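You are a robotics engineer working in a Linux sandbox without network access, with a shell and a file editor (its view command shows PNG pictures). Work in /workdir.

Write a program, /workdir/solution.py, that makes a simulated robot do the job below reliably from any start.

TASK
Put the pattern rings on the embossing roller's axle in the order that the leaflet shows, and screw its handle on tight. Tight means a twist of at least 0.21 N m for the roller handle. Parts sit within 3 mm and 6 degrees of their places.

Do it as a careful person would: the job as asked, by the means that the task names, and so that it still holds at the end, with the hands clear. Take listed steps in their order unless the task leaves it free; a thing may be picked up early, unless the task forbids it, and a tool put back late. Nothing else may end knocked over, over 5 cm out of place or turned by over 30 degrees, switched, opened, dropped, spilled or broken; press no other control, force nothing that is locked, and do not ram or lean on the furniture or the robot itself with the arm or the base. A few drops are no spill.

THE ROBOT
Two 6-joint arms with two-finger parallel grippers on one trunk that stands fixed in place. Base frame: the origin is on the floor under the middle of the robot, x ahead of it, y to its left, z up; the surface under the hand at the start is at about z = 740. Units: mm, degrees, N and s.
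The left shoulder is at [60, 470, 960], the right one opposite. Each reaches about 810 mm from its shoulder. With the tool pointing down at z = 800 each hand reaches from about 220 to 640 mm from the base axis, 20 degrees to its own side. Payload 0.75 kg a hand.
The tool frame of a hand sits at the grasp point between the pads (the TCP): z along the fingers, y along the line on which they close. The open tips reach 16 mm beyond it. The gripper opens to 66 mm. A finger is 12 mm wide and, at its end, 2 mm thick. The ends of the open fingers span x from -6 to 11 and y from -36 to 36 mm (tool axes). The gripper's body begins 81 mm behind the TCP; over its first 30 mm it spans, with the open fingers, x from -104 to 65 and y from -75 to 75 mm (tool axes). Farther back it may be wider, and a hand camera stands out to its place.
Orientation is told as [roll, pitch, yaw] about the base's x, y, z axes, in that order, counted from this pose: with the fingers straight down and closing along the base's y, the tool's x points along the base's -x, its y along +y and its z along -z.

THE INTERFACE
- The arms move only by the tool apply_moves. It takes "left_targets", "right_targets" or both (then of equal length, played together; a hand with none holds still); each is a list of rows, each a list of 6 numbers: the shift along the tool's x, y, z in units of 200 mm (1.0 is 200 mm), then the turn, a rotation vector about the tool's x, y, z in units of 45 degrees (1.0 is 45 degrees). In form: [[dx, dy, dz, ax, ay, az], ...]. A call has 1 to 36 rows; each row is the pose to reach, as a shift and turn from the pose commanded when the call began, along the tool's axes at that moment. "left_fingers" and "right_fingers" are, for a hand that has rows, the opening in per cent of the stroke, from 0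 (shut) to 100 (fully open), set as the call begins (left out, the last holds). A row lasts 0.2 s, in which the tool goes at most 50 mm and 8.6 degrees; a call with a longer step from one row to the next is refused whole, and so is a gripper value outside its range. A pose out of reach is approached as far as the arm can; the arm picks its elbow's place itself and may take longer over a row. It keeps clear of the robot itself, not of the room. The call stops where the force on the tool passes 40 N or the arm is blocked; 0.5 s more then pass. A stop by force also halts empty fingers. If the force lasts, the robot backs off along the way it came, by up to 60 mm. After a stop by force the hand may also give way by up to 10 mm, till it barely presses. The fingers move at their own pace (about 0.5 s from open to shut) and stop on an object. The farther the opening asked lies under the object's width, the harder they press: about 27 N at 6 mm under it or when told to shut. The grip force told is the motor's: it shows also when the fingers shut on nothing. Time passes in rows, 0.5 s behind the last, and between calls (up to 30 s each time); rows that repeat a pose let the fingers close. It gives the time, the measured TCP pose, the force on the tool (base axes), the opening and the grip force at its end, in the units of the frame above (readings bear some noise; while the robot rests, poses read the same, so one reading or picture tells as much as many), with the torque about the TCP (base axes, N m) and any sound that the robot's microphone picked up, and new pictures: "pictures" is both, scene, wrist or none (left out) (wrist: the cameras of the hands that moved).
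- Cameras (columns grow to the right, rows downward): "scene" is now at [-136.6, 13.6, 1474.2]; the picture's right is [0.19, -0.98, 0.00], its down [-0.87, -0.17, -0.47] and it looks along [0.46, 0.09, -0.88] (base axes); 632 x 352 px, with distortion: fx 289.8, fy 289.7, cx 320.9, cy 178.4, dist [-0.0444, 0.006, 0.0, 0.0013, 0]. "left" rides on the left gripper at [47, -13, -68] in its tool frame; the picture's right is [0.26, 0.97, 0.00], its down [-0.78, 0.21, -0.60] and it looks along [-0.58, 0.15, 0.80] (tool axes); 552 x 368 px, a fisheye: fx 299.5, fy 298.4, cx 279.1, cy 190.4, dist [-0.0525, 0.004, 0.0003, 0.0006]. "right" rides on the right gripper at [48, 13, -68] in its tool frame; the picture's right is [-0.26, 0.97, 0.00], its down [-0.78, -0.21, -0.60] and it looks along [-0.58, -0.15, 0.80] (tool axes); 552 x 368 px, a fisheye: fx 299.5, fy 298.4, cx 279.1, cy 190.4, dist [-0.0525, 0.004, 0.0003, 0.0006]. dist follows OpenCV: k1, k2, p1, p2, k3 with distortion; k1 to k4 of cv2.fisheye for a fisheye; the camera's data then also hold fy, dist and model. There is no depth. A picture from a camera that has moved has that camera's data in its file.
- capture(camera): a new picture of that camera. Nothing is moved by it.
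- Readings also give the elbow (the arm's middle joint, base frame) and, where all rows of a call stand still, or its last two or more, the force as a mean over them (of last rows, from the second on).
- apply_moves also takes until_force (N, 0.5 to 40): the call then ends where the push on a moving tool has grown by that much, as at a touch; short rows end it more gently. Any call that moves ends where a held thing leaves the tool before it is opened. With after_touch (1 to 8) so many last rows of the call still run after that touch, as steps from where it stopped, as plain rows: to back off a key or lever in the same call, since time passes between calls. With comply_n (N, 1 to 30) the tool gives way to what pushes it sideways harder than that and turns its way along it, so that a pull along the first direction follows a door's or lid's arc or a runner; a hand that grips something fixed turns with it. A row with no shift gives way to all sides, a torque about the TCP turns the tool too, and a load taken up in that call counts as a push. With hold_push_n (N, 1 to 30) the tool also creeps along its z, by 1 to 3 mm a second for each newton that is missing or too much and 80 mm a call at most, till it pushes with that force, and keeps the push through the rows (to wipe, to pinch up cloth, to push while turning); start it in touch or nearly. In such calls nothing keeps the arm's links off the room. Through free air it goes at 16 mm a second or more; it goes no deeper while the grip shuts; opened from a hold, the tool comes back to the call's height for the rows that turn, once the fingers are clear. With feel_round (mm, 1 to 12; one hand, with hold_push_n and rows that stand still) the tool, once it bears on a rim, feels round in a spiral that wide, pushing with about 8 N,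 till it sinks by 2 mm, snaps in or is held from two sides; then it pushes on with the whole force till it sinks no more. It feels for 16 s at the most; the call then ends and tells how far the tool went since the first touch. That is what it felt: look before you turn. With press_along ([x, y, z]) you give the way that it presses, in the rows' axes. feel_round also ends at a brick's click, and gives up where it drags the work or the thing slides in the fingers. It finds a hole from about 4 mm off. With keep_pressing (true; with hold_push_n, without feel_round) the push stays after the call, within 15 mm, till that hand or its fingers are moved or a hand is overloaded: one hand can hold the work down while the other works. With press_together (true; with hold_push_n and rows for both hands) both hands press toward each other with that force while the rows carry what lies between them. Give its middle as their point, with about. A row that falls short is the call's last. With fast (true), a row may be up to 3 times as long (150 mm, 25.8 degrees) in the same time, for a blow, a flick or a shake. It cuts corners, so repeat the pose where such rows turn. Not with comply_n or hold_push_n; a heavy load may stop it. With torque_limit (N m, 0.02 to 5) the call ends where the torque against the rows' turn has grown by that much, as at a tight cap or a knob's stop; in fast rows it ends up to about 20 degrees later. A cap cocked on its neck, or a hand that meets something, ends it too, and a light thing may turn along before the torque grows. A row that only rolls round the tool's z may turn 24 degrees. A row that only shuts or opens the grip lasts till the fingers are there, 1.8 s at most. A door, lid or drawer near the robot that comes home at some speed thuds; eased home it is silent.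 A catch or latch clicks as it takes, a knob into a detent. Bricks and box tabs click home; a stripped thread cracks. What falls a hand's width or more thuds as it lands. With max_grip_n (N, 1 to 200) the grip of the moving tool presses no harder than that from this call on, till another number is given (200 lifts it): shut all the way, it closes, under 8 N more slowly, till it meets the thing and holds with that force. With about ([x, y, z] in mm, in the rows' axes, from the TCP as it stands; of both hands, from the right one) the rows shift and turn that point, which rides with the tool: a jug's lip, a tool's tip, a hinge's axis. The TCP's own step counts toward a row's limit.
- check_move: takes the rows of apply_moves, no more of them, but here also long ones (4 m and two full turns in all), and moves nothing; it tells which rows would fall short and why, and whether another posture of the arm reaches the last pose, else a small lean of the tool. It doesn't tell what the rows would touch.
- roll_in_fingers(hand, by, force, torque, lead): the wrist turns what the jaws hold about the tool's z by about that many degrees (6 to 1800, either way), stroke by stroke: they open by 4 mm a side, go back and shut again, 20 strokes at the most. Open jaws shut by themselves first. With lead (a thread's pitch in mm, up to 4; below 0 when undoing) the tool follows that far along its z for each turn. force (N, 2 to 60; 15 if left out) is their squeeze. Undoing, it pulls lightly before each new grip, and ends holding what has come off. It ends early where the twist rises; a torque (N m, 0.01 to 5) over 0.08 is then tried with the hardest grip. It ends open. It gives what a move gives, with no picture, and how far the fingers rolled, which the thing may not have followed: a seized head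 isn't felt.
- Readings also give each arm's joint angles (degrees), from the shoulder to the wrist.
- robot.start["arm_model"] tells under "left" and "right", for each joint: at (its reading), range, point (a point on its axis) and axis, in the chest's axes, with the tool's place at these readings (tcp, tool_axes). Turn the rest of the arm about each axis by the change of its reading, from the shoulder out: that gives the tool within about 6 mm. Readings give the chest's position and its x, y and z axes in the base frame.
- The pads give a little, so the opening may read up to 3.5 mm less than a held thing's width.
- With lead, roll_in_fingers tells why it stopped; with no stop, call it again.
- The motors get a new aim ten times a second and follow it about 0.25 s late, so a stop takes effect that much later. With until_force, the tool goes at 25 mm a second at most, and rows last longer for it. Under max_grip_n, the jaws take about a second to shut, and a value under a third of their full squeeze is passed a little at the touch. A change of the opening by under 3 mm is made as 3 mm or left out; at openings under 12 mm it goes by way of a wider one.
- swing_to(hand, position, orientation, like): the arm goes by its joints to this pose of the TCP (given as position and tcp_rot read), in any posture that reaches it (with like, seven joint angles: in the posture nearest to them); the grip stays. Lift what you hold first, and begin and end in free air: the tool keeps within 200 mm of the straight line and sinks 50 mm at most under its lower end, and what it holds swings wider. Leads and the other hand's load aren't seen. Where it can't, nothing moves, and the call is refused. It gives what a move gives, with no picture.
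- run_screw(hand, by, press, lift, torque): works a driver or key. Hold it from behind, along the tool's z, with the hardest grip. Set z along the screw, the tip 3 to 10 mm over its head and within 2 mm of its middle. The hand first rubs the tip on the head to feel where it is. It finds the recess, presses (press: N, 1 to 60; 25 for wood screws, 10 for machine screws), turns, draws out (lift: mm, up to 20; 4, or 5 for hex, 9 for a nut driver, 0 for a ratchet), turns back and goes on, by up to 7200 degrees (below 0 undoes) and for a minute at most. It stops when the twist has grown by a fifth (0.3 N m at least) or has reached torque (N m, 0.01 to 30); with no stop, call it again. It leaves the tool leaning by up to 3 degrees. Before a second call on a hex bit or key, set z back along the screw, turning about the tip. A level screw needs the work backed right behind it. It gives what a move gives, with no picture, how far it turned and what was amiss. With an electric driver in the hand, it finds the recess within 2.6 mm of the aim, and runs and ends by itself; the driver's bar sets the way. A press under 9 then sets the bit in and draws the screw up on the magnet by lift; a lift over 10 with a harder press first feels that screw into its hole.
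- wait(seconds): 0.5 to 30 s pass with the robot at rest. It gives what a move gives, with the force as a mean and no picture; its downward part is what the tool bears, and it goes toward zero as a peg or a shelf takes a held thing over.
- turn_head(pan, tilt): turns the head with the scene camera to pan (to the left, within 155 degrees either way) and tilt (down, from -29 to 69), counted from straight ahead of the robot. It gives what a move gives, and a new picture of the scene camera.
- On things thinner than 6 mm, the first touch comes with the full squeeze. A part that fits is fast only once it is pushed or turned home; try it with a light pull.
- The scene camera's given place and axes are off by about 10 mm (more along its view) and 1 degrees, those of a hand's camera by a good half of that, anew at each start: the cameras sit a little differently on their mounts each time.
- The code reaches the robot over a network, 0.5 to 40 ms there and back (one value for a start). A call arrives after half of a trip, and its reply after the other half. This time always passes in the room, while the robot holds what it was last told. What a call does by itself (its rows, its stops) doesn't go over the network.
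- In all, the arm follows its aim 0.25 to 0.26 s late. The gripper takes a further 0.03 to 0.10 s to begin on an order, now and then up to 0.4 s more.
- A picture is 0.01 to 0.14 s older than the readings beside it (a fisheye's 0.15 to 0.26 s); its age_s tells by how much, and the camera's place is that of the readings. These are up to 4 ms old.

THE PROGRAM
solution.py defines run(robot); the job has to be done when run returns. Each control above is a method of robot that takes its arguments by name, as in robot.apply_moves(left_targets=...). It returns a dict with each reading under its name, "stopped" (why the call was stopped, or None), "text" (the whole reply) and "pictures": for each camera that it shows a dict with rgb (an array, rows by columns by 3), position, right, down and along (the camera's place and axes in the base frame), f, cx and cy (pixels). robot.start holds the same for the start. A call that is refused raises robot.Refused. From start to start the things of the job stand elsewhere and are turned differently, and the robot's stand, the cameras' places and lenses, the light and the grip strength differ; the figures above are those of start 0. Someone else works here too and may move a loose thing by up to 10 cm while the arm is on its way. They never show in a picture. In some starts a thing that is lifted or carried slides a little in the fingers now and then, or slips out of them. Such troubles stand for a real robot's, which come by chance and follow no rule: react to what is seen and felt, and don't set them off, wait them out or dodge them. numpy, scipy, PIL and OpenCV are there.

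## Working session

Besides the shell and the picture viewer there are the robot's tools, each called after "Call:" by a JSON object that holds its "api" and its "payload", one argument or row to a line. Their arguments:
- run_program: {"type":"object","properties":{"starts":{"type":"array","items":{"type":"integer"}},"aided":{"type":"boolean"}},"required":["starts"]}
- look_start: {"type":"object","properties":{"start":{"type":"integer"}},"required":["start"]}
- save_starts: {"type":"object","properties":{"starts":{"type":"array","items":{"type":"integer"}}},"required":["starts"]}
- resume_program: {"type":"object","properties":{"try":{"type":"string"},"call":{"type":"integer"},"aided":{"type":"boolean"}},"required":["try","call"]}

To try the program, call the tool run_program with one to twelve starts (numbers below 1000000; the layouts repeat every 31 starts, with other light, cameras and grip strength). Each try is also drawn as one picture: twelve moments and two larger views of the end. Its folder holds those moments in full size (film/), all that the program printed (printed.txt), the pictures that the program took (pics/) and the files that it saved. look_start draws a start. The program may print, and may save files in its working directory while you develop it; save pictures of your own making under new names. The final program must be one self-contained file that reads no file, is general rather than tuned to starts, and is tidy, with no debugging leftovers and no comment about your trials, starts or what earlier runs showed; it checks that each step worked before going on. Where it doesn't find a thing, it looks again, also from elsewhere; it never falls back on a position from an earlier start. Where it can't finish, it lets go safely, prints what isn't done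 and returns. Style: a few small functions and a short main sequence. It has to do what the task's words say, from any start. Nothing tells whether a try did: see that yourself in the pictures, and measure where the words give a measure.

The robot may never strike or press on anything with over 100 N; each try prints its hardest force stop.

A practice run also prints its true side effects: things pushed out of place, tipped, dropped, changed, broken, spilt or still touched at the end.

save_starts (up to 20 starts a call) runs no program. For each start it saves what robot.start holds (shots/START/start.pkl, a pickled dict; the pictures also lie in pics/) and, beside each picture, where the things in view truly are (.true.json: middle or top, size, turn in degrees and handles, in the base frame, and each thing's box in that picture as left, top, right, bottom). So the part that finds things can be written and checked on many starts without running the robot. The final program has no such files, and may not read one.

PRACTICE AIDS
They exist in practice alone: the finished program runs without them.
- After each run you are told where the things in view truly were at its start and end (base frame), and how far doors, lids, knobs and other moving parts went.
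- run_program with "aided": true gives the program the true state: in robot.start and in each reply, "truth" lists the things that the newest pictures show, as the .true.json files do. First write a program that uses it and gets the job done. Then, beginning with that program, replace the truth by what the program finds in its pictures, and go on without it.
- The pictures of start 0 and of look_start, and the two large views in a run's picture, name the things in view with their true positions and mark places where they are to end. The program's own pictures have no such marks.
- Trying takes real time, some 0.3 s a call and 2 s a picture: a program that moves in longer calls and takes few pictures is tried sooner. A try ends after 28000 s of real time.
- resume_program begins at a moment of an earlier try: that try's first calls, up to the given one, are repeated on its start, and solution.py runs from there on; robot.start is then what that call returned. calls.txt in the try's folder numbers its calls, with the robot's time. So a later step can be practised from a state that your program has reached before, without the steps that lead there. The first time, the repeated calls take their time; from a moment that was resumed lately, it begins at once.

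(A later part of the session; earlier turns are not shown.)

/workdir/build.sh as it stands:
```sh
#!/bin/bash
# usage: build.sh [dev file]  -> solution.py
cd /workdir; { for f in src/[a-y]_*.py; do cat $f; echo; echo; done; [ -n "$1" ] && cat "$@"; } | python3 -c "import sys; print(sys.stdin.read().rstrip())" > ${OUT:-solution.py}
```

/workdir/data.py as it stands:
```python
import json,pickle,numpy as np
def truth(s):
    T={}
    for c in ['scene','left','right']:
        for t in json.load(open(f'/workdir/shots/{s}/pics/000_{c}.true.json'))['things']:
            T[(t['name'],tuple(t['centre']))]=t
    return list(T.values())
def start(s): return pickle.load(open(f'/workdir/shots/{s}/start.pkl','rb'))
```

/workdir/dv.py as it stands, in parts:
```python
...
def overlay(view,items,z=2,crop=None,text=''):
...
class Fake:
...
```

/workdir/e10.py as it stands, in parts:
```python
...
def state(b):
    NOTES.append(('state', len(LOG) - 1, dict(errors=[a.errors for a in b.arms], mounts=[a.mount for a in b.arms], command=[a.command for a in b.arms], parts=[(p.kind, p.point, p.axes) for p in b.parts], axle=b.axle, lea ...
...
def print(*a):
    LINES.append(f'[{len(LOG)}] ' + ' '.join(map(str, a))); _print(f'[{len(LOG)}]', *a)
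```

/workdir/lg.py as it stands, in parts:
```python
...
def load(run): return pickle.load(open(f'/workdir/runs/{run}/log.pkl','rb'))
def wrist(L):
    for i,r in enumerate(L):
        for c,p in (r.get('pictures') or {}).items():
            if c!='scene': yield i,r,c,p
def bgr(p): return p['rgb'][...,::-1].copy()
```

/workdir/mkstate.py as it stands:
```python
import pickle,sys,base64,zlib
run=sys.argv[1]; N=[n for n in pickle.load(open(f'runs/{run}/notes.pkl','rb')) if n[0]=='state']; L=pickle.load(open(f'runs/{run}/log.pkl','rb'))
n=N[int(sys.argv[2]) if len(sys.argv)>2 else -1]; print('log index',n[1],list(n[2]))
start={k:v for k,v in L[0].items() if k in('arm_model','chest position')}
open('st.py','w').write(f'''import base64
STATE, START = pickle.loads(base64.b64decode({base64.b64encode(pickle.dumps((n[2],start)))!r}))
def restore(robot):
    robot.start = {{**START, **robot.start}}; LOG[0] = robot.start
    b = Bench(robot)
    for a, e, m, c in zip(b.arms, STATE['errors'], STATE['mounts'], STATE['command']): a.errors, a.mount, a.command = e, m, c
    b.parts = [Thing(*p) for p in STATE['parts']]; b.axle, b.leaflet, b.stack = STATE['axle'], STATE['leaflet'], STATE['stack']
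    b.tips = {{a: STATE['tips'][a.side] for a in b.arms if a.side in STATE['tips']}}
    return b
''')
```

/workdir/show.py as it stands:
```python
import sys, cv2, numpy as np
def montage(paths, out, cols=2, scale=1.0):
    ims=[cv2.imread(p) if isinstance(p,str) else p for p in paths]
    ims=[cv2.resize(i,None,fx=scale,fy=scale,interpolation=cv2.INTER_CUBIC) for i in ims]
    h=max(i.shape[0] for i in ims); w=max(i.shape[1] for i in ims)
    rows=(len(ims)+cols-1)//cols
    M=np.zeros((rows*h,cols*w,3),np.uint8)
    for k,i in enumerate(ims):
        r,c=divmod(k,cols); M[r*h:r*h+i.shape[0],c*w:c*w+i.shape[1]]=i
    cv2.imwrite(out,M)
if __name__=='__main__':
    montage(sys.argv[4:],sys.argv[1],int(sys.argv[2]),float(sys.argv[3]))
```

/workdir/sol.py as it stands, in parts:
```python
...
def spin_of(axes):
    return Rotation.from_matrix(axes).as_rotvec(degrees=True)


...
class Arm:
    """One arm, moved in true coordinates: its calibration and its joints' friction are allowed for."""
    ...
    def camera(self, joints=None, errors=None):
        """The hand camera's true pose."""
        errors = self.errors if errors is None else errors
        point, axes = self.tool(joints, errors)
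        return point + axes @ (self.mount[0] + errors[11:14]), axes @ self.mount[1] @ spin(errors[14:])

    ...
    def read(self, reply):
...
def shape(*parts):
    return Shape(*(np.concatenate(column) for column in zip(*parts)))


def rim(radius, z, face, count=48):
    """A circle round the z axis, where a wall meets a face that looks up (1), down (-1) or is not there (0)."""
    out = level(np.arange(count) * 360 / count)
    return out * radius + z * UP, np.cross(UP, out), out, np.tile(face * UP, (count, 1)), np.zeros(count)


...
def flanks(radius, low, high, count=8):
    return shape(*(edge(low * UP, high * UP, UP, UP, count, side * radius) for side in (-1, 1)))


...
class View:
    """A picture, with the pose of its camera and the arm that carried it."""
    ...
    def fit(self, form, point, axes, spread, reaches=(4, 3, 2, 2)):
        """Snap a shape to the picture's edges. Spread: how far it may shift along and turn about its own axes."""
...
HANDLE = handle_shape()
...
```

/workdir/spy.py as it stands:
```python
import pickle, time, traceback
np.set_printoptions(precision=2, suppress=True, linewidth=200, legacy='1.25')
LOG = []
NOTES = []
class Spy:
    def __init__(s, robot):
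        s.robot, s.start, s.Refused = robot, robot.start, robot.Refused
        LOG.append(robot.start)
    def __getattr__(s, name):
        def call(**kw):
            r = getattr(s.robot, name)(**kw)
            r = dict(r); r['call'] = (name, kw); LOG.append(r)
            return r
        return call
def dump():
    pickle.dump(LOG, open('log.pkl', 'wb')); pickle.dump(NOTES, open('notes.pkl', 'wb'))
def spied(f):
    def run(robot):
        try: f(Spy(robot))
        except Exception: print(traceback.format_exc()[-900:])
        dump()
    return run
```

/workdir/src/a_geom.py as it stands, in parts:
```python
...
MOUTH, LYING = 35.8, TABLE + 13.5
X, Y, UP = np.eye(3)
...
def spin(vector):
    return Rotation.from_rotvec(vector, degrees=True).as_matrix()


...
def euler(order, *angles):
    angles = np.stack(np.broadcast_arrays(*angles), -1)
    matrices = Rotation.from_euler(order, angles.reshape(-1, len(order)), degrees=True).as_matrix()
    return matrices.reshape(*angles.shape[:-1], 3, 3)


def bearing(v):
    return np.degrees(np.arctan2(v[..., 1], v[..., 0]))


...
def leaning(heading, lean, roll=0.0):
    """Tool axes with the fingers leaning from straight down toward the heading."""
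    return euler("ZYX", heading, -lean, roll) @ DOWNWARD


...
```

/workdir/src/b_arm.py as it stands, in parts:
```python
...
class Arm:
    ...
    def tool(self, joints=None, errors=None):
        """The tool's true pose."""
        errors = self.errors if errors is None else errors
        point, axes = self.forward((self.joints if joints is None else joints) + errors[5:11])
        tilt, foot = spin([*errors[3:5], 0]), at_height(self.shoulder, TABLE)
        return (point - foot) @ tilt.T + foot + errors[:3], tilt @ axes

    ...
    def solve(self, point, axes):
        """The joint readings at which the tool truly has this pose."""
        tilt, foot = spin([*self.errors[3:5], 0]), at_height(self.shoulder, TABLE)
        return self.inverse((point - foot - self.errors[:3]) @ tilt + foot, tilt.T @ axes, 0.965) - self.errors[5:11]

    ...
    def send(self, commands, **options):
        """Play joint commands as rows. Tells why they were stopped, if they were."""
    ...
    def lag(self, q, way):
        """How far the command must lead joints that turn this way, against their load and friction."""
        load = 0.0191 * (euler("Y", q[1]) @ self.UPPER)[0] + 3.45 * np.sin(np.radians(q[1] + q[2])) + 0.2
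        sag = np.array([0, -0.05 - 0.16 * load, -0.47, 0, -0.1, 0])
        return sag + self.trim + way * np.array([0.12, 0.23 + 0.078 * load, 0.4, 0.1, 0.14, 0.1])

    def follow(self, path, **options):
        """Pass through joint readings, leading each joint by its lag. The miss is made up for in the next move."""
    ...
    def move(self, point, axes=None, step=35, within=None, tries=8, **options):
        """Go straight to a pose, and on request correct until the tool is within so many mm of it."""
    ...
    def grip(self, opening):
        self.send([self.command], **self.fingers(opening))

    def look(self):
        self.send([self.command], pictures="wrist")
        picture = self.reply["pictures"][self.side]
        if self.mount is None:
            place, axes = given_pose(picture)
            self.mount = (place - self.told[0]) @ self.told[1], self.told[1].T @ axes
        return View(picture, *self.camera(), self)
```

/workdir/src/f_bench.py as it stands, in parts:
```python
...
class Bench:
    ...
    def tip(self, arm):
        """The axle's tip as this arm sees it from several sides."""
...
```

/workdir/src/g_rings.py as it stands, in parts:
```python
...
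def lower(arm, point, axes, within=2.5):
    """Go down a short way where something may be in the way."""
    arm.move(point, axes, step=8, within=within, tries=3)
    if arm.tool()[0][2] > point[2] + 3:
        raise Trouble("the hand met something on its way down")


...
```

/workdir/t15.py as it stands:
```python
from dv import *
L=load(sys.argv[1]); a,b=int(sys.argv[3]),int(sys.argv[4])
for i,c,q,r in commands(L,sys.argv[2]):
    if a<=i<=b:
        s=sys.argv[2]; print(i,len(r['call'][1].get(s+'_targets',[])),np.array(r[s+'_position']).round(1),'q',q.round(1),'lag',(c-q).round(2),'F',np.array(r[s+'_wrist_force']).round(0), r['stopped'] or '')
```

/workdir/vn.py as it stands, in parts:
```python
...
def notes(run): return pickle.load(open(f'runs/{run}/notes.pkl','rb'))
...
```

Call:
{"api": "resume_program", "payload": {
  "try": "017_start6",
  "call": 318,
  "aided": true
}}

```text
start 6: the program ran to its end; ended at 512 s after 31 calls; force stops 0; side effects: rol handle is still touched; picture: runs/018_start6/film.png
truly, at the start (base frame, mm): guide ring middle [540.0, -6.0, 744.0], turned 102.0 degrees; spacer ring middle [362.0, -27.0, 745.0], turned 48.0 degrees; fluted ring middle [369.0, 211.0, 744.0], turned -149.0 degrees; ribbed ring middle [484.0, -192.0, 747.0], turned -92.0 degrees; beaded ring middle [502.0, 180.0, 745.0], turned -138.0 degrees; quilted ring middle [460.0, 79.0, 751.0], turned 123.0 degrees; beaded ring middle [285.0, -216.0, 745.0], turned -99.0 degrees; ribbed ring middle [341.0, -109.0, 747.0], turned -130.0 degrees; fluted ring middle [518.0, -355.0, 744.0], turned 150.0 degrees; spacer ring middle [281.0, 161.0, 745.0], turned -58.0 degrees; guide ring middle [494.0, -109.0, 744.0], turned 35.0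 degrees; roller handle middle [386.0, -226.0, 754.0], turned 17.0 degrees; roller axle middle [440.0, -40.0, 845.0], turned -90.0 degrees; pink macaron box inner wall middle [362.0, -438.0, 741.0], turned to 0.0 degrees (shut 90.0, open 0.0); short pillar middle [396.0, 410.0, 796.0], turned -90.0 degrees; sugar rose middle [292.0, 410.0, 781.0], turned -90.0 degrees
truly, at the end (base frame, mm): guide ring middle [440.0, -40.0, 806.0], turned 123.0 degrees; spacer ring middle [440.0, -41.0, 816.0], turned 39.0 degrees; fluted ring middle [440.0, -40.0, 825.0], turned -130.0 degrees; ribbed ring middle [440.0, -40.0, 894.0], turned -47.0 degrees; beaded ring middle [440.0, -40.0, 849.0], turned -127.0 degrees; quilted ring middle [440.0, -39.0, 865.0], turned 129.0 degrees; beaded ring middle [440.0, -40.0, 881.0], turned -130.0 degrees; ribbed ring middle [440.0, -40.0, 837.0], turned -120.0 degrees; fluted ring middle [440.0, -40.0, 906.0], turned -145.0 degrees; spacer ring middle [439.0, -40.0, 915.0], turned -96.0 degrees; guide ring middle [439.0, -40.0, 925.0], turned -1.0 degrees; roller handle middle [440.0, -40.0, 973.0], turned -176.0 degrees; roller axle middle [440.0, -40.0, 845.0], turned -90.0 degrees; heart topper middle [344.0, 435.0, 796.0], turned -90.0 degrees; sugar rose middle [292.0, 410.0, 781.0], turned -90.0 degrees; sugar rose middle [292.0, 460.0, 781.0], turned -90.0 degrees
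truly, parts that move: pink macaron box inner wall turns from 90 (shut) to 0 (open) degrees: 0 at the start, 0 to 0 on the way, 0 at the end; pink macaron box wall top turns from 90 (shut) to 0 (open) degrees: -0 at the start, -0 to -0 on the way, -0 at the end; pink macaron box right front ear turns from 90 (shut) to 0 (open) degrees: -0 at the start, -0 to -0 on the way, -0 at the end; pink macaron box front wall turns from 90 (shut) to 0 (open) degrees: -0 at the start, -0 to -0 on the way, -0 at the end; pink macaron box left front ear turns from 90 (shut) to 0 (open) degrees: -0 at the start, -0 to -0 on the way, -0 at the end
[12] right [ 0.01 -0.45  3.79] [-1.    0.    0.03]
[17] swing [ 388.63  -86.83 1004.24] w 25.2 ([397.0, -85.0, 995.0], -130.0, 2)
[19] (0, 18) [431.46 -41.16 995.46] w 25.2 ([440.0, -39.0, 986.0], -131.0, 0)
[24] (0, 5) [431.8  -41.66 982.48] w 25.2 ([440.0, -39.0, 973.0], -131.0, 0)
[27] (45, 5) [433.75 -43.44 982.78] w 25.2 ([440.0, -40.0, 974.0], -86.0, 1)
[32] (-45, 5) [430.13 -39.69 982.44] w 25.2 ([440.0, -40.0, 973.0], -176.0, 1)
```

```bash
cd /workdir && cat lg.py && python3 - <<'E'
from dv import *
L=load('018_start6')
ims=[]
for i,r,c,p in wrist(L):
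    if i>0:
        im=bgr(p).copy() if callable(bgr) else None
        cv2.putText(im,str(i),(3,15),0,.5,(0,0,255),1); ims.append(im)
print(len(ims)); montage(ims[-6:],'v/a.png',3,1)
E
python3 t15.py 018_start6 right 15 40
```

```text
import pickle,numpy as np,cv2
from show import montage
def load(run): return pickle.load(open(f'/workdir/runs/{run}/log.pkl','rb'))
def wrist(L):
    for i,r in enumerate(L):
        for c,p in (r.get('pictures') or {}).items():
            if c!='scene': yield i,r,c,p
def bgr(p): return p['rgb'][...,::-1].copy()
7
15 0 [ 387.4  -88.1 1011. ] q [ 49.3  11.3 130.5  -0.2 -52.9  -0.5] lag [ 0.1  -1.59 -0.    0.61 -0.54 -0.15] F [ 4.  6. -4.] 
16 1 [ 387.4  -88.2 1011. ] q [ 49.4  11.3 130.5  -0.1 -52.9  -0.6] lag [ 0.04 -1.58 -0.02  0.42 -0.53 -0.03] F [ 4.  5. -4.] 
17 4 [ 430.   -43.  1002.1] q [ 49.2  22.  116.8   0.3 -52.3  -0.4] lag [ 0.02 -0.25 -0.93  0.25 -0.02 -0.17] F [-4. -5.  2.] 
18 1 [ 430.1  -42.9 1002.2] q [ 49.2  22.1 116.8   0.3 -52.4  -0.4] lag [ 0.02 -0.31 -0.89  0.25  0.1  -0.17] F [-4. -4.  1.] 
19 2 [430.7 -44.1 988.4] q [ 49.1  24.  117.1   0.5 -54.6  -0.5] lag [ 0.1  -0.34 -0.13  0.25 -0.33 -0.12] F [1. 1. 3.] 
20 2 [430.6 -44.4 988.1] q [ 49.1  24.  117.2   0.5 -54.5  -0.5] lag [ 0.32 -1.71 -0.2   0.27 -0.4  -0.11] F [ 5.  5. -4.] 
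21 2 [430.7 -44.4 990.2] q [ 49.1  23.9 117.1   0.6 -55.   -0.5] lag [ 0.36 -1.68 -0.95  0.1  -0.   -0.14] F [-0. -1. -4.] 
22 2 [430.3 -43.4 988.9] q [ 49.2  23.9 117.    0.4 -54.3  -0.4] lag [ 0.35 -1.66 -0.85  0.29 -0.13 -0.2 ] F [ 1.  0. -4.] 
23 1 [430.5 -43.4 989.2] q [ 49.1  23.9 117.    0.4 -54.3  -0.3] lag [ 0.37 -1.63 -0.82  0.31 -0.19 -0.26] F [ 1. -1. -4.] 
24 11 [424.9 -43.3 988. ] q [ 30.6  34.6  96.  -71.1 -73.4  45.6] lag [-0.21 -0.31 -0.91  0.34 -0.28 -0.02] F [-5. -2.  2.] 
25 2 [427.7 -45.4 987.7] q [ 30.3  34.8  96.  -70.7 -73.6  45.5] lag [-0.1  -0.41 -0.9   0.45 -0.05  0.12] F [-2. -1.  0.] 
26 1 [427.7 -45.4 987.7] q [ 30.3  34.8  95.9 -70.8 -73.7  45.5] lag [-0.08 -0.46 -0.81  0.55  0.02  0.06] F [-2. -2. -0.] 
27 20 [428.2 -46.4 985.2] q [ 68.   35.   95.4  72.2 -73.6 -46.5] lag [ 0.01 -0.39 -0.75 -0.53 -0.35  0.19] F [-2. -7.  2.] 
28 2 [428.8 -46.1 984.1] q [ 67.9  35.2  95.4  71.8 -73.6 -46.2] lag [-0.22 -0.59  0.1  -0.76 -0.34  0.35] F [0. 0. 2.] 
29 2 [428.7 -45.7 985.2] q [ 67.9  35.2  95.3  71.7 -73.7 -46.2] lag [-0.24 -2.14  0.26 -0.97 -0.22  0.35] F [ 3.  5. -5.] 
30 2 [428.5 -46.3 986.3] q [ 67.8  35.   95.9  70.9 -73.7 -45.7] lag [-0.15 -2.04 -0.15 -0.42 -0.19 -0.12] F [ 3.  8. -5.] 
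31 1 [428.5 -46.3 986.4] q [ 67.8  34.9  95.9  70.8 -73.6 -45.7] lag [-0.13 -1.98 -0.24 -0.33 -0.27 -0.18] F [ 2.  8. -4.] 
```

View /workdir/v/a.png

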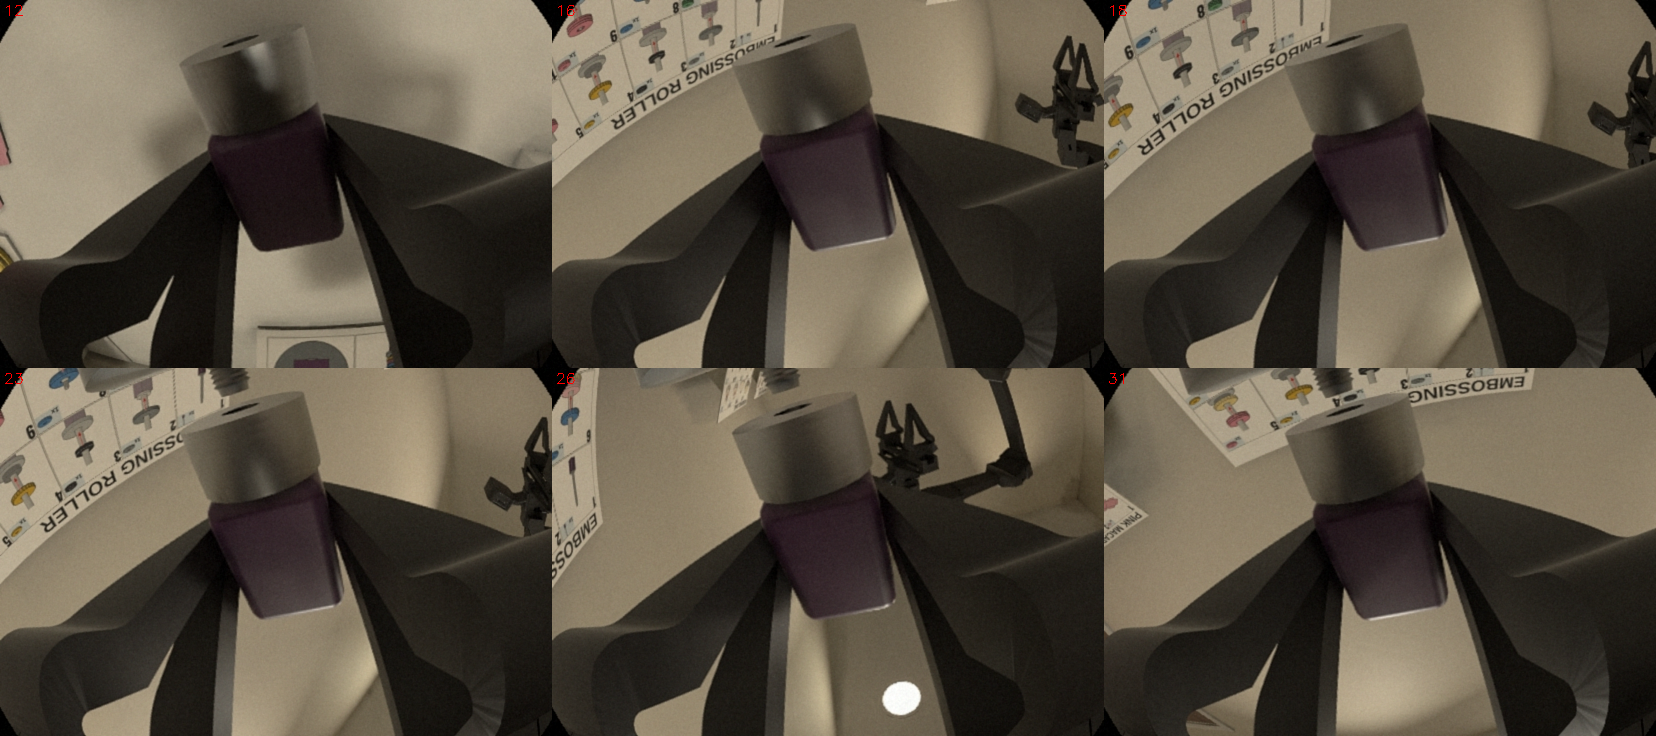

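```bash
cd /workdir && python3 mkstate.py 018_start6 && cat > e13.py <<'E'
def tr(arm, tag, mouth=None):
    r = arm.reply; t = [t for t in r.get('truth', []) if t['name'] == 'roller handle']
    p, a = arm.tool()
    print(tag, (p + a @ mouth - STATE['tips'][arm.side]).round(1), round(bearing(a[:, 2])), 'w', arm.width, 'F', np.round(r[arm.side + '_wrist_force']), 'M', r[arm.side + '_moment'][2], t and (t[0]['centre'][2], t[0]['yaw'], t[0]['tilt']), r['stopped'] or '')
@spied
def run(robot):
    b = restore(robot); arm = b.arms[1]; held, heading = STATE['held'], STATE['heading']; tip = b.tip(arm)
    mouth = held[0] - MOUTH * held[1][:, 2]
    def pose(turn, above):
        axes = leaning(heading + turn, 90); axes = spin(np.degrees(np.cross(axes @ held[1][:, 2], UP))) @ axes
        return tip + above * UP - axes @ mouth, axes
    arm.move(*pose(50, 5), within=1)
    for above in (2, 0, -3, -6, -9):
        arm.move(*pose(50, above), step=3); tr(arm, above, mouth)
    arm.look(); tr(arm, 'look', mouth)
    for turn in (20, -10, -40):
        arm.follow([arm.solve(*pose(t, -9)) for t in np.arange(turn + 24, turn - 1, -6)], torque_limit=0.3); tr(arm, turn, mouth)
    arm.look(); tr(arm, 'look', mouth)
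    state(b); NOTES[-1][2].update(held=held, heading=heading)
E
./build.sh spy.py e10.py st.py e13.py && python3 -c "import solution"; tail -2 runs/018_start6/calls.txt
```

```text
log index 31 ['errors', 'mounts', 'command', 'parts', 'axle', 'leaflet', 'tips', 'stack', 'held', 'heading']
348 511.0 s apply_moves
349 511.7 s apply_moves
```

Call:
{"api": "resume_program", "payload": {
  "try": "018_start6",
  "call": 349,
  "aided": true
}}

```text
start 6: the program ran to its end; ended at 529 s after 12 calls; force stops 0; side effects: rol handle is still touched; picture: runs/019_start6/film.png
truly, at the start (base frame, mm): guide ring middle [540.0, -6.0, 744.0], turned 102.0 degrees; spacer ring middle [362.0, -27.0, 745.0], turned 48.0 degrees; fluted ring middle [369.0, 211.0, 744.0], turned -149.0 degrees; ribbed ring middle [484.0, -192.0, 747.0], turned -92.0 degrees; beaded ring middle [502.0, 180.0, 745.0], turned -138.0 degrees; quilted ring middle [460.0, 79.0, 751.0], turned 123.0 degrees; beaded ring middle [285.0, -216.0, 745.0], turned -99.0 degrees; ribbed ring middle [341.0, -109.0, 747.0], turned -130.0 degrees; fluted ring middle [518.0, -355.0, 744.0], turned 150.0 degrees; spacer ring middle [281.0, 161.0, 745.0], turned -58.0 degrees; guide ring middle [494.0, -109.0, 744.0], turned 35.0 degrees; roller handle middle [386.0, -226.0, 754.0], turned 17.0 degrees; roller axle middle [440.0, -40.0, 845.0], turned -90.0 degrees; pink macaron box inner wall middle [362.0, -438.0, 741.0], turned to 0.0 degrees (shut 90.0, open 0.0); short pillar middle [396.0, 410.0, 796.0], turned -90.0 degrees; sugar rose middle [292.0, 410.0, 781.0], turned -90.0 degrees
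truly, at the end (base frame, mm): guide ring middle [440.0, -40.0, 806.0], turned 121.0 degrees; fluted ring middle [441.0, -40.0, 825.0], turned -132.0 degrees; ribbed ring middle [441.0, -40.0, 894.0], turned -50.0 degrees; fluted ring middle [441.0, -40.0, 906.0], turned -148.0 degrees; spacer ring middle [440.0, -40.0, 915.0], turned -98.0 degrees; guide ring middle [440.0, -40.0, 925.0], turned -3.0 degrees; roller handle middle [441.0, -40.0, 961.0], turned -171.0 degrees; roller axle middle [440.0, -40.0, 845.0], turned -92.0 degrees; heart topper middle [344.0, 435.0, 796.0], turned -90.0 degrees; sugar rose middle [292.0, 410.0, 781.0], turned -90.0 degrees; sugar rose middle [292.0, 460.0, 781.0], turned -90.0 degrees; short pillar middle [396.0, 410.0, 796.0], turned -90.0 degrees; short pillar middle [396.0, 460.0, 796.0], turned -90.0 degrees; long pillar middle [448.0, 410.0, 802.0], turned -90.0 degrees; sugar rose middle [292.0, 510.0, 781.0], turned -90.0 degrees; long pillar middle [448.0, 460.0, 802.0], turned -90.0 degrees
truly, parts that move: pink macaron box inner wall turns from 90 (shut) to 0 (open) degrees: 0 at the start, 0 to 0 on the way, 0 at the end; pink macaron box wall top turns from 90 (shut) to 0 (open) degrees: -0 at the start, -0 to -0 on the way, -0 at the end
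[4] 2 [-0.1 -0.3  2.1] 99 w 25.2 F [0. 1. 2.] M -0.08 (972.0, -81.0, 0) 
[5] 0 [-1.  -0.7 -0.9] 99 w 25.2 F [ 1. -0.  2.] M -0.01 (969.0, -81.0, 0) 
[6] -3 [-0.3 -0.7 -4. ] 99 w 25.2 F [-0. -1.  2.] M 0.09 (965.0, -81.0, 0) 
[7] -6 [-0.2 -0.8 -7.7] 99 w 25.2 F [-6. -3.  1.] M -0.05 (962.0, -81.0, 0) 
[8] -9 [ 0.2 -0.2 -7.7] 99 w 25.2 F [-6. -2.  4.] M -0.04 (962.0, -81.0, 0) 
[9] look [ 0.2 -0.2 -7.7] 99 w 25.2 F [-7. -4.  3.] M -0.09 (962.0, -81.0, 0) 
[10] 20 [ 0.9  0.5 -8. ] 69 w 25.2 F [ 5.  3. -3.] M 0.04 (962.0, -111.0, 0) 
[11] -10 [ 0.8 -0.3 -8.1] 39 w 25.2 F [-3. -5.  4.] M 0.1 (962.0, -141.0, 0) 
[12] -40 [ 0.2 -0.8 -8.2] 9 w 25.2 F [-1. -5.  4.] M 0.17 (961.0, -171.0, 0) 
[13] look [ 0.3 -0.8 -8.2] 9 w 25.2 F [-2. -5.  3.] M 0.2 (961.0, -171.0, 0)
```

```bash
cd /workdir && python3 mkstate.py 019_start6 && cat > e14.py <<'E'
def tr(arm, tag, mouth=None):
    r = arm.reply; t = [t for t in r.get('truth', []) if t['name'] == 'roller handle']; ax = [t['yaw'] for t in r.get('truth', []) if t['name'] == 'roller axle']
    p, a = arm.tool()
    print(tag, (p + a @ mouth - STATE['tips'][arm.side]).round(1), round(bearing(a[:, 2])), 'w', arm.width, 'M', r[arm.side + '_moment'][2], t and (t[0]['centre'][2], t[0]['yaw']), ax, (r['stopped'] or '')[:90])
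@spied
def run(robot):
    b = restore(robot); arm = b.arms[1]; held, heading = STATE['held'], STATE['heading']; tip = b.tip(arm)
    mouth = held[0] - MOUTH * held[1][:, 2]
    def pose(turn, above):
        axes = leaning(heading + turn, 90); axes = spin(np.degrees(np.cross(axes @ held[1][:, 2], UP))) @ axes
        return tip + above * UP - axes @ mouth, axes
    for k in range(20):
        z = -8 - 0.25 * k
        arm.grip(56)
        arm.follow([arm.solve(*pose(t, z)) for t in np.linspace(-40, 50, 13)[1:]])
        arm.move(*pose(50, z), within=1.5, tries=3)
        arm.grip(0)
        stopped = arm.follow([arm.solve(*pose(t, z)) for t in np.linspace(50, -40, 16)[1:]], torque_limit=0.25, pictures='wrist'); tr(arm, k, mouth)
        if stopped: break
    state(b); NOTES[-1][2].update(held=held, heading=heading)
E
./build.sh spy.py e10.py st.py e14.py && python3 -c "import solution"; tail -1 runs/019_start6/calls.txt
```

```text
log index 12 ['errors', 'mounts', 'command', 'parts', 'axle', 'leaflet', 'tips', 'stack', 'held', 'heading']
361 529.3 s apply_moves
```

Call:
{"api": "resume_program", "payload": {
  "try": "019_start6",
  "call": 361,
  "aided": true
}}

```text
start 6: the program ran to its end; ended at 728 s after 89 calls; force stops 0; side effects: rol handle is still touched; picture: runs/020_start6/film.png
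truly, at the start (base frame, mm): guide ring middle [540.0, -6.0, 744.0], turned 102.0 degrees; spacer ring middle [362.0, -27.0, 745.0], turned 48.0 degrees; fluted ring middle [369.0, 211.0, 744.0], turned -149.0 degrees; ribbed ring middle [484.0, -192.0, 747.0], turned -92.0 degrees; beaded ring middle [502.0, 180.0, 745.0], turned -138.0 degrees; quilted ring middle [460.0, 79.0, 751.0], turned 123.0 degrees; beaded ring middle [285.0, -216.0, 745.0], turned -99.0 degrees; ribbed ring middle [341.0, -109.0, 747.0], turned -130.0 degrees; fluted ring middle [518.0, -355.0, 744.0], turned 150.0 degrees; spacer ring middle [281.0, 161.0, 745.0], turned -58.0 degrees; guide ring middle [494.0, -109.0, 744.0], turned 35.0 degrees; roller handle middle [386.0, -226.0, 754.0], turned 17.0 degrees; roller axle middle [440.0, -40.0, 845.0], turned -90.0 degrees; pink macaron box inner wall middle [362.0, -438.0, 741.0], turned to 0.0 degrees (shut 90.0, open 0.0); short pillar middle [396.0, 410.0, 796.0], turned -90.0 degrees; sugar rose middle [292.0, 410.0, 781.0], turned -90.0 degrees
truly, at the end (base frame, mm): guide ring middle [440.0, -40.0, 807.0], turned 122.0 degrees; fluted ring middle [439.0, -40.0, 826.0], turned -131.0 degrees; ribbed ring middle [439.0, -41.0, 894.0], turned -49.0 degrees; beaded ring middle [439.0, -40.0, 850.0], turned -128.0 degrees; quilted ring middle [439.0, -40.0, 866.0], turned 128.0 degrees; beaded ring middle [439.0, -40.0, 882.0], turned -131.0 degrees; ribbed ring middle [439.0, -41.0, 838.0], turned -121.0 degrees; fluted ring middle [439.0, -40.0, 906.0], turned -148.0 degrees; spacer ring middle [438.0, -41.0, 916.0], turned -98.0 degrees; guide ring middle [439.0, -41.0, 925.0], turned -4.0 degrees; roller handle middle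 [438.0, -41.0, 957.0], turned -103.0 degrees; heart topper middle [344.0, 435.0, 796.0], turned -90.0 degrees; sugar rose middle [292.0, 410.0, 781.0], turned -90.0 degrees; sugar rose middle [292.0, 460.0, 781.0], turned -90.0 degrees; short pillar middle [396.0, 410.0, 796.0], turned -90.0 degrees; short pillar middle [396.0, 460.0, 796.0], turned -90.0 degrees
truly, parts that move: pink macaron box inner wall turns from 90 (shut) to 0 (open) degrees: 0 at the start, 0 to 0 on the way, 0 at the end
[6] 0 [ 1.3 -1.4 -8.4] 9 w 25.2 M 0.19 (961.0, 99.0) [-93.0] 
[11] 1 [ 1.3 -0.6 -9.9] 9 w 25.2 M 0.18 (961.0, 9.0) [-92.0] 
[16] 2 [-0.3 -1.4 -9.6] 9 w 25.2 M 0.16 (960.0, -81.0) [-93.0] 
[23] 3 [ 0.5 -1.1 -8.8] 9 w 25.2 M 0.18 (960.0, -171.0) [-93.0] 
[28] 4 [ 0.5 -1.1 -9.2] 9 w 25.2 M 0.18 (960.0, 99.0) [-92.0] 
[33] 5 [ 1.  -1.2 -9.8] 9 w 25.2 M 0.21 (960.0, 9.0) [] 
[38] 6 [ 1.6 -0.  -9.5] 9 w 25.2 M 0.16 (959.0, -81.0) [] 
[45] 7 [ -0.9  -1.2 -11.3] 9 w 25.2 M 0.18 (959.0, -171.0) [] 
[50] 8 [ -0.3  -1.  -11.6] 9 w 25.2 M 0.16 (959.0, 99.0) [] 
[55] 9 [  0.5  -1.5 -10.5] 9 w 25.2 M 0.15 (958.0, 9.0) [] 
[62] 10 [  0.5  -1.2 -10.7] 9 w 25.2 M 0.17 (958.0, -81.0) [] 
[67] 11 [  1.8  -1.1 -10.3] 9 w 25.2 M 0.2 (958.0, -171.0) [] 
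[73] 12 [  0.2  -1.4 -11.6] 9 w 25.2 M 0.21 (957.0, 99.0) [] 
[78] 13 [  0.6  -1.2 -12. ] 9 w 25.2 M 0.18 (957.0, 9.0) [] 
[85] 14 [  0.1  -0.3 -12.1] 9 w 25.2 M 0.28 (957.0, -81.0) [] 
[90] 15 [ -1.2   0.2 -11.4] 76 w 25.2 M -0.12 (957.0, -103.0) [] stopped in row 5 (right hand): the torque grew by the amount asked; the commanded pose is
```

```bash
cd /workdir && python3 mkstate.py 020_start6 && python3 - <<'E'
from lg import *
L=load('020_start6'); print(L[-1]['text'][:900]); print(sorted(L[-1]))
E
cat > e15.py <<'E'
def tr(arm, tag, mouth=None):
    r = arm.reply; t = [t for t in r.get('truth', []) if t['name'] == 'roller handle']; ax = [t['yaw'] for t in r.get('truth', []) if t['name'] == 'guide ring']
    p, a = arm.tool()
    print(tag, round(bearing(a[:, 2]) - STATE['heading'], 1), 'w', arm.width, 'M', r[arm.side + '_moment'][2], t and t[0]['yaw'], ax, [l for l in r['text'].split('\n') if 'sound' in l.lower() or 'hear' in l.lower()], (r['stopped'] or '')[:50])
@spied
def run(robot):
    b = restore(robot); arm = b.arms[1]; held, heading = STATE['held'], STATE['heading']; tip = b.tip(arm)
    mouth = held[0] - MOUTH * held[1][:, 2]
    def pose(turn, above):
        axes = leaning(heading + turn, 90); axes = spin(np.degrees(np.cross(axes @ held[1][:, 2], UP))) @ axes
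        return tip + above * UP - axes @ mouth, axes
    last = arm.solve(*pose(27, -12))
    for t in range(25, -22, -2):
        q = arm.solve(*pose(t, -12)); c = q + arm.lag(q, np.sign(q - last)); last = q
        arm.send([c, c, c], pictures='wrist'); tr(arm, t, mouth)
E
./build.sh spy.py e10.py st.py e15.py && python3 -c "import solution"; tail -1 runs/020_start6/calls.txt
```

```text
log index 89 ['errors', 'mounts', 'command', 'parts', 'axle', 'leaflet', 'tips', 'stack', 'held', 'heading']
clock: 728.1
left_position: [305.4, 396.4, 1049.6]
left_tcp_rot: [-2.3, -1.5, -16.5]
left_wrist_force: [-0.1, -0.5, 0.6]
left_moment: [0.0, -0.01, -0.01]
left_gripper_width: 64.1
left_grip_force: 0.0
left_joint angles: [14.8, -20.3, 0.0, 112.8, 2.4, 86.2, -1.9]
left_elbow: [12.9, 482.0, 1262.0]
right_position: [427.1, -43.4, 972.4]
right_tcp_rot: [-166.9, -86.5, -116.8]
right_wrist_force: [-5.4, -3.2, 1.0]
right_moment: [-0.03, 0.05, -0.12]
right_gripper_width: 25.2
right_grip_force: 22.0
right_joint angles: [36.0, 30.1, 0.0, 109.8, -46.1, -63.5, 26.9]
right_elbow: [223.0, -351.0, 1190.0]
right joints allow a turn about the tool's z of: [140.0, -200.0]
chest position: [-0.0, 0.1, 960.1]
chest axes: [[1.0, 0.0, 0.0], [0.0, 1.0, 0.0], [0.0, 0.0, 1.0]]
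head pan, tilt: [0.1, 51.9]
stopped in row 5 (right hand): the torque grew by the amount asked; the commanded pose is now the measured one
['call', 'chest axes', 'chest position', 'clock', 'head pan, tilt', 'left_elbow', 'left_grip_force', 'left_gripper_width', 'left_joint angles', 'left_moment', 'left_position', 'left_tcp_rot', 'left_wrist_force', 'pictures', "right joints allow a turn about the tool's z of", 'right_elbow', 'right_grip_force', 'right_gripper_width', 'right_joint angles', 'right_moment', 'right_position', 'right_tcp_rot', 'right_wrist_force', 'stopped', 'stopped in row 5 (right hand)', 'text', 'truth']
450 728.1 s apply_moves
```

Call:
{"api": "resume_program", "payload": {
  "try": "020_start6",
  "call": 450,
  "aided": true
}}

```text
start 6: the program ran to its end; ended at 755 s after 24 calls; force stops 0; side effects: rol handle is still touched; picture: runs/021_start6/film.png
truly, at the start (base frame, mm): guide ring middle [540.0, -6.0, 744.0], turned 102.0 degrees; spacer ring middle [362.0, -27.0, 745.0], turned 48.0 degrees; fluted ring middle [369.0, 211.0, 744.0], turned -149.0 degrees; ribbed ring middle [484.0, -192.0, 747.0], turned -92.0 degrees; beaded ring middle [502.0, 180.0, 745.0], turned -138.0 degrees; quilted ring middle [460.0, 79.0, 751.0], turned 123.0 degrees; beaded ring middle [285.0, -216.0, 745.0], turned -99.0 degrees; ribbed ring middle [341.0, -109.0, 747.0], turned -130.0 degrees; fluted ring middle [518.0, -355.0, 744.0], turned 150.0 degrees; spacer ring middle [281.0, 161.0, 745.0], turned -58.0 degrees; guide ring middle [494.0, -109.0, 744.0], turned 35.0 degrees; roller handle middle [386.0, -226.0, 754.0], turned 17.0 degrees; roller axle middle [440.0, -40.0, 845.0], turned -90.0 degrees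; pink macaron box inner wall middle [362.0, -438.0, 741.0], turned to 0.0 degrees (shut 90.0, open 0.0); short pillar middle [396.0, 410.0, 796.0], turned -90.0 degrees; sugar rose middle [292.0, 410.0, 781.0], turned -90.0 degrees
truly, at the end (base frame, mm): guide ring middle [440.0, -40.0, 807.0], turned 120.0 degrees; fluted ring middle [440.0, -40.0, 826.0], turned -133.0 degrees; ribbed ring middle [439.0, -41.0, 895.0], turned -51.0 degrees; fluted ring middle [439.0, -41.0, 907.0], turned -149.0 degrees; spacer ring middle [439.0, -41.0, 916.0], turned -100.0 degrees; guide ring middle [439.0, -41.0, 926.0], turned -6.0 degrees; roller handle middle [439.0, -41.0, 957.0], turned -122.0 degrees; heart topper middle [344.0, 435.0, 796.0], turned -90.0 degrees; sugar rose middle [292.0, 410.0, 781.0], turned -90.0 degrees; sugar rose middle [292.0, 460.0, 781.0], turned -90.0 degrees; short pillar middle [396.0, 410.0, 796.0], turned -90.0 degrees; short pillar middle [396.0, 460.0, 796.0], turned -90.0 degrees; long pillar middle [448.0, 410.0, 802.0], turned -90.0 degrees; sugar rose middle [292.0, 510.0, 781.0], turned -90.0 degrees; long pillar middle [448.0, 460.0, 802.0], turned -90.0 degrees; short pillar middle [396.0, 510.0, 796.0], turned -90.0 degrees
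truly, parts that move: pink macaron box inner wall turns from 90 (shut) to 0 (open) degrees: 0 at the start, 0 to 0 on the way, 0 at the end
[2] 25 25.4 w 25.2 M 0.16 -104.0 [120.0, -5.0] [] 
[3] 23 23.1 w 25.2 M 0.51 -105.0 [120.0, -5.0] [] 
[4] 21 21.4 w 25.6 M 0.55 -106.0 [120.0, -5.0] [] 
[5] 19 19.3 w 25.6 M 0.52 -107.0 [120.0, -5.0] [] 
[6] 17 17.3 w 25.9 M 0.45 -107.0 [120.0, -5.0] [] 
[7] 15 15.2 w 25.9 M 0.59 -108.0 [120.0, -5.0] [] 
[8] 13 13.3 w 25.9 M 0.62 -110.0 [120.0, -5.0] [] 
[9] 11 11.2 w 26.3 M 0.62 -112.0 [120.0, -5.0] [] 
[10] 9 9.4 w 26.3 M 0.64 -113.0 [120.0, -5.0] [] 
[11] 7 7.2 w 26.6 M 0.63 -114.0 [120.0, -5.0] [] 
[12] 5 5.4 w 26.6 M 0.65 -116.0 [120.0, -5.0] [] 
[13] 3 3.3 w 26.6 M 0.73 -117.0 [120.0, -6.0] [] 
[14] 1 1.3 w 27.0 M 0.68 -119.0 [120.0, -6.0] [] 
[15] -1 -0.9 w 27.7 M 0.74 -119.0 [120.0, -6.0] [] 
[16] -3 -2.7 w 28.1 M 0.77 -120.0 [120.0, -6.0] [] 
[17] -5 -4.9 w 28.8 M 0.75 -120.0 [120.0, -6.0] [] 
[18] -7 -6.7 w 29.2 M 0.73 -120.0 [120.0, -5.0] [] 
[19] -9 -8.8 w 29.9 M 0.68 -120.0 [120.0, -5.0] [] 
[20] -11 -10.5 w 30.2 M 0.67 -121.0 [120.0, -6.0] [] 
[21] -13 -12.9 w 31.0 M 0.58 -121.0 [120.0, -5.0] [] 
[22] -15 -15.1 w 31.0 M 0.42 -121.0 [121.0, -5.0] [] 
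[23] -17 -16.7 w 31.0 M 0.72 -121.0 [120.0, -5.0] [] 
[24] -19 -18.9 w 31.7 M 0.59 -122.0 [120.0, -6.0] [] 
[25] -21 -20.9 w 31.7 M 0.77 -122.0 [120.0, -6.0] []
```

```bash
cd /workdir && python3 mkstate.py 018_start6 && cat > e16.py <<'E'
def tr(arm, tag, mouth=None):
    r = arm.reply; t = [t for t in r.get('truth', []) if t['name'] == 'roller handle']
    p, a = arm.tool(); m = (p + a @ mouth - STATE['tips'][arm.side]) @ euler('Z', STATE['heading'])
    return f"{m.round(1)} {t and (t[0]['centre'], t[0]['tilt'])} {r['stopped'] or ''}"
@spied
def run(robot):
    b = restore(robot); arm = b.arms[1]; held, heading = STATE['held'], STATE['heading']; tip = b.tip(arm)
    mouth = held[0] - MOUTH * held[1][:, 2]
    def pose(turn, above, off):
        axes = leaning(heading + turn, 90); axes = spin(np.degrees(np.cross(axes @ held[1][:, 2], UP))) @ axes
        return tip + above * UP - axes @ mouth + euler('Z', heading) @ (*off, 0), axes
    for off in ((0, 1), (0, 2), (0, 3), (0, -1.5), (0, -2.5), (0, -3.5), (1.5, 0), (3, 0), (-1.5, 0), (-3, 0)):
        arm.move(*pose(0, 8, off)); arm.move(*pose(0, 3, off), within=0.6); a = tr(arm, '', mouth)[:17]
        arm.move(*pose(0, -9, off), step=3); print(off, a, tr(arm, '', mouth))
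        arm.move(*pose(0, 8, off), step=4)
E
./build.sh spy.py e10.py st.py e16.py && python3 -c "import solution"; python3 - <<'E'
from lg import *
import glob
for f in sorted(glob.glob('runs/*/log.pkl')):
    L=load(f.split('/')[1]); print(f.split('/')[1], [max(r.get(s+'_grip_force',0) for r in L) for s in('left','right')], end='; ')
E
```

```text
log index 31 ['errors', 'mounts', 'command', 'parts', 'axle', 'leaflet', 'tips', 'stack', 'held', 'heading']
004_start1 [0.1, 0.2]; 005_start10 [22.1, 0.3]; 007_start12 [0.2, 0.2]; 007_start13 [0.3, 0.2]; 007_start16 [0.2, 0.2]; 007_start5 [0.2, 0.2]; 007_start6 [0.2, 0.2]; 008_start14 [0.1, 0.3]; 008_start19 [0.2, 0.2]; 008_start26 [0.2, 0.3]; 009_start26 [0.3, 0.3]; 009_start6 [0.2, 0.2]; 010_start26 [0.2, 0.3]; 011_start6 [22.6, 0.2]; 012_start6 [22.7, 0.2]; 013_start6 [0.2, 0.2]; 014_start6 [22.6, 22.3]; 015_start6 [0.2, 0.1]; 016_start6 [22.6, 22.6]; 017_start1 [28.7, 28.5]; 017_start6 [22.8, 22.9]; 018_start6 [0.2, 22.5]; 019_start6 [0.1, 22.3]; 020_start6 [0.2, 22.5]; 021_start6 [0.2, 22.6]; 
```

Call:
{"api": "resume_program", "payload": {
  "try": "018_start6",
  "call": 349,
  "aided": true
}}

```text
start 6: the program ran to its end; ended at 611 s after 93 calls; force stops 0; side effects: rol handle is still touched; picture: runs/022_start6/film.png
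truly, at the start (base frame, mm): guide ring middle [540.0, -6.0, 744.0], turned 102.0 degrees; spacer ring middle [362.0, -27.0, 745.0], turned 48.0 degrees; fluted ring middle [369.0, 211.0, 744.0], turned -149.0 degrees; ribbed ring middle [484.0, -192.0, 747.0], turned -92.0 degrees; beaded ring middle [502.0, 180.0, 745.0], turned -138.0 degrees; quilted ring middle [460.0, 79.0, 751.0], turned 123.0 degrees; beaded ring middle [285.0, -216.0, 745.0], turned -99.0 degrees; ribbed ring middle [341.0, -109.0, 747.0], turned -130.0 degrees; fluted ring middle [518.0, -355.0, 744.0], turned 150.0 degrees; spacer ring middle [281.0, 161.0, 745.0], turned -58.0 degrees; guide ring middle [494.0, -109.0, 744.0], turned 35.0 degrees; roller handle middle [386.0, -226.0, 754.0], turned 17.0 degrees; roller axle middle [440.0, -40.0, 845.0], turned -90.0 degrees; pink macaron box inner wall middle [362.0, -438.0, 741.0], turned to 0.0 degrees (shut 90.0, open 0.0); short pillar middle [396.0, 410.0, 796.0], turned -90.0 degrees; sugar rose middle [292.0, 410.0, 781.0], turned -90.0 degrees
truly, at the end (base frame, mm): guide ring middle [440.0, -40.0, 806.0], turned 123.0 degrees; fluted ring middle [440.0, -40.0, 825.0], turned -130.0 degrees; ribbed ring middle [440.0, -40.0, 894.0], turned -47.0 degrees; beaded ring middle [440.0, -40.0, 849.0], turned -127.0 degrees; quilted ring middle [440.0, -40.0, 865.0], turned 129.0 degrees; beaded ring middle [440.0, -40.0, 881.0], turned -130.0 degrees; ribbed ring middle [440.0, -41.0, 837.0], turned -120.0 degrees; fluted ring middle [440.0, -40.0, 906.0], turned -146.0 degrees; spacer ring middle [440.0, -40.0, 915.0], turned -96.0 degrees; guide ring middle [440.0, -40.0, 925.0], turned -1.0 degrees; roller handle middle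 [438.0, -41.0, 973.0], turned -131.0 degrees; roller axle middle [440.0, -40.0, 845.0], turned -90.0 degrees; heart topper middle [344.0, 435.0, 796.0], turned -90.0 degrees; sugar rose middle [292.0, 410.0, 781.0], turned -90.0 degrees; sugar rose middle [292.0, 460.0, 781.0], turned -90.0 degrees; short pillar middle [396.0, 410.0, 796.0], turned -90.0 degrees
truly, parts that move: pink macaron box inner wall turns from 90 (shut) to 0 (open) degrees: 0 at the start, 0 to 0 on the way, 0 at the end
[6] (0, 1) [0.  1.4 2.9] ([4 [ 0.8  1.2 -0.2] ([439.0, -39.0, 969.0], 2) 
[14] (0, 2) [0.1 2.5 2.9] ([4 [ 1.   1.9 -0.3] ([439.0, -38.0, 969.0], 2) 
[22] (0, 3) [0.1 3.  3.2] ([4 [ 1.   3.2 -0.1] ([438.0, -37.0, 969.0], 2) 
[33] (0, -1.5) [-1.  -1.5  1.8]  [ 2.3 -1.2  0.2] ([442.0, -39.0, 969.0], 2) 
[44] (0, -2.5) [-0.4 -2.2  0.9]  [ 2.5 -2.2  0.1] ([443.0, -39.0, 969.0], 2) 
[54] (0, -3.5) [ 0.3 -3.5  3.5]  [ 0.9 -4.2 -0.1] ([443.0, -42.0, 969.0], 2) 
[61] (1.5, 0) [ 1.5 -0.1  2.5]  [ 2.4 -0.9 -0.1] ([442.0, -39.0, 969.0], 1) 
[71] (3, 0) [3.6 0.  2.9] ([4 [ 4.5 -0.  -0. ] ([442.0, -36.0, 969.0], 2) 
[82] (-1.5, 0) [-1.8  0.6  1.8]  [-1.6 -0.6 -7.5] ([439.0, -41.0, 962.0], 0) 
[93] (-3, 0) [-3.2 -1.1  1.8]  [-3.2  0.3 -7.4] ([438.0, -41.0, 962.0], 1)
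```

```bash
cd /workdir && OUT=sol.py ./build.sh && cat > t20.py <<'E'
from dv import *
def restored(run, i=-1):
    L=load(run); S=[n for n in pickle.load(open(f'runs/{run}/notes.pkl','rb')) if n[0]=='state'][i][2]
    arms={c:Arm(Fake(L[0]),c) for c in('left','right')}
    for a,e,m in zip(arms.values(),S['errors'],S['mounts']): a.errors,a.mount=e,m
    def view(i):
        r=L[i]; c=[c for c in r['pictures'] if c!='scene'][0]; a=arms[c]; a.read(r); v=View(r['pictures'][c],*a.camera(),a); v.tool=a.tool(); return v
    return L,S,arms,view
if __name__=='__main__':
    L,S,arms,view=restored('018_start6'); ims=[]
    for i in (12,23,31):
        v=view(i); p,a=v.tool; hp,ha=p+a@S['held'][0],a@S['held'][1]
        F=shape(HANDLE,rim(4,-MOUTH,0,16),rim(14,-18,0,36))
        m=v.fit(F,hp,ha,(3,3,3,3,3,1),(12,8,5,3,2,2)); print((m.point-hp)@a, spin_of(m.axes@ha.T)@a, m.quality)
        ims.append(overlay(v,[(F,m.point,m.axes),(flanks(4,-11,-1,10),S['tips']['right'],np.eye(3))],2.6,((270,135),260,360)))
    montage(ims,'v/a.png',3,1)
E
python3 t20.py
```

```text
[ 0.16  0.1  -0.2 ] [-0.37 -0.08 -0.09] 0.5804424515627539
[ 1.15  0.28 -0.51] [-0.04  2.7   0.53] 0.47554706735614344
[ 1.96  0.75 -1.26] [ 0.46 -0.36 -0.37] 0.5792944472030681
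```

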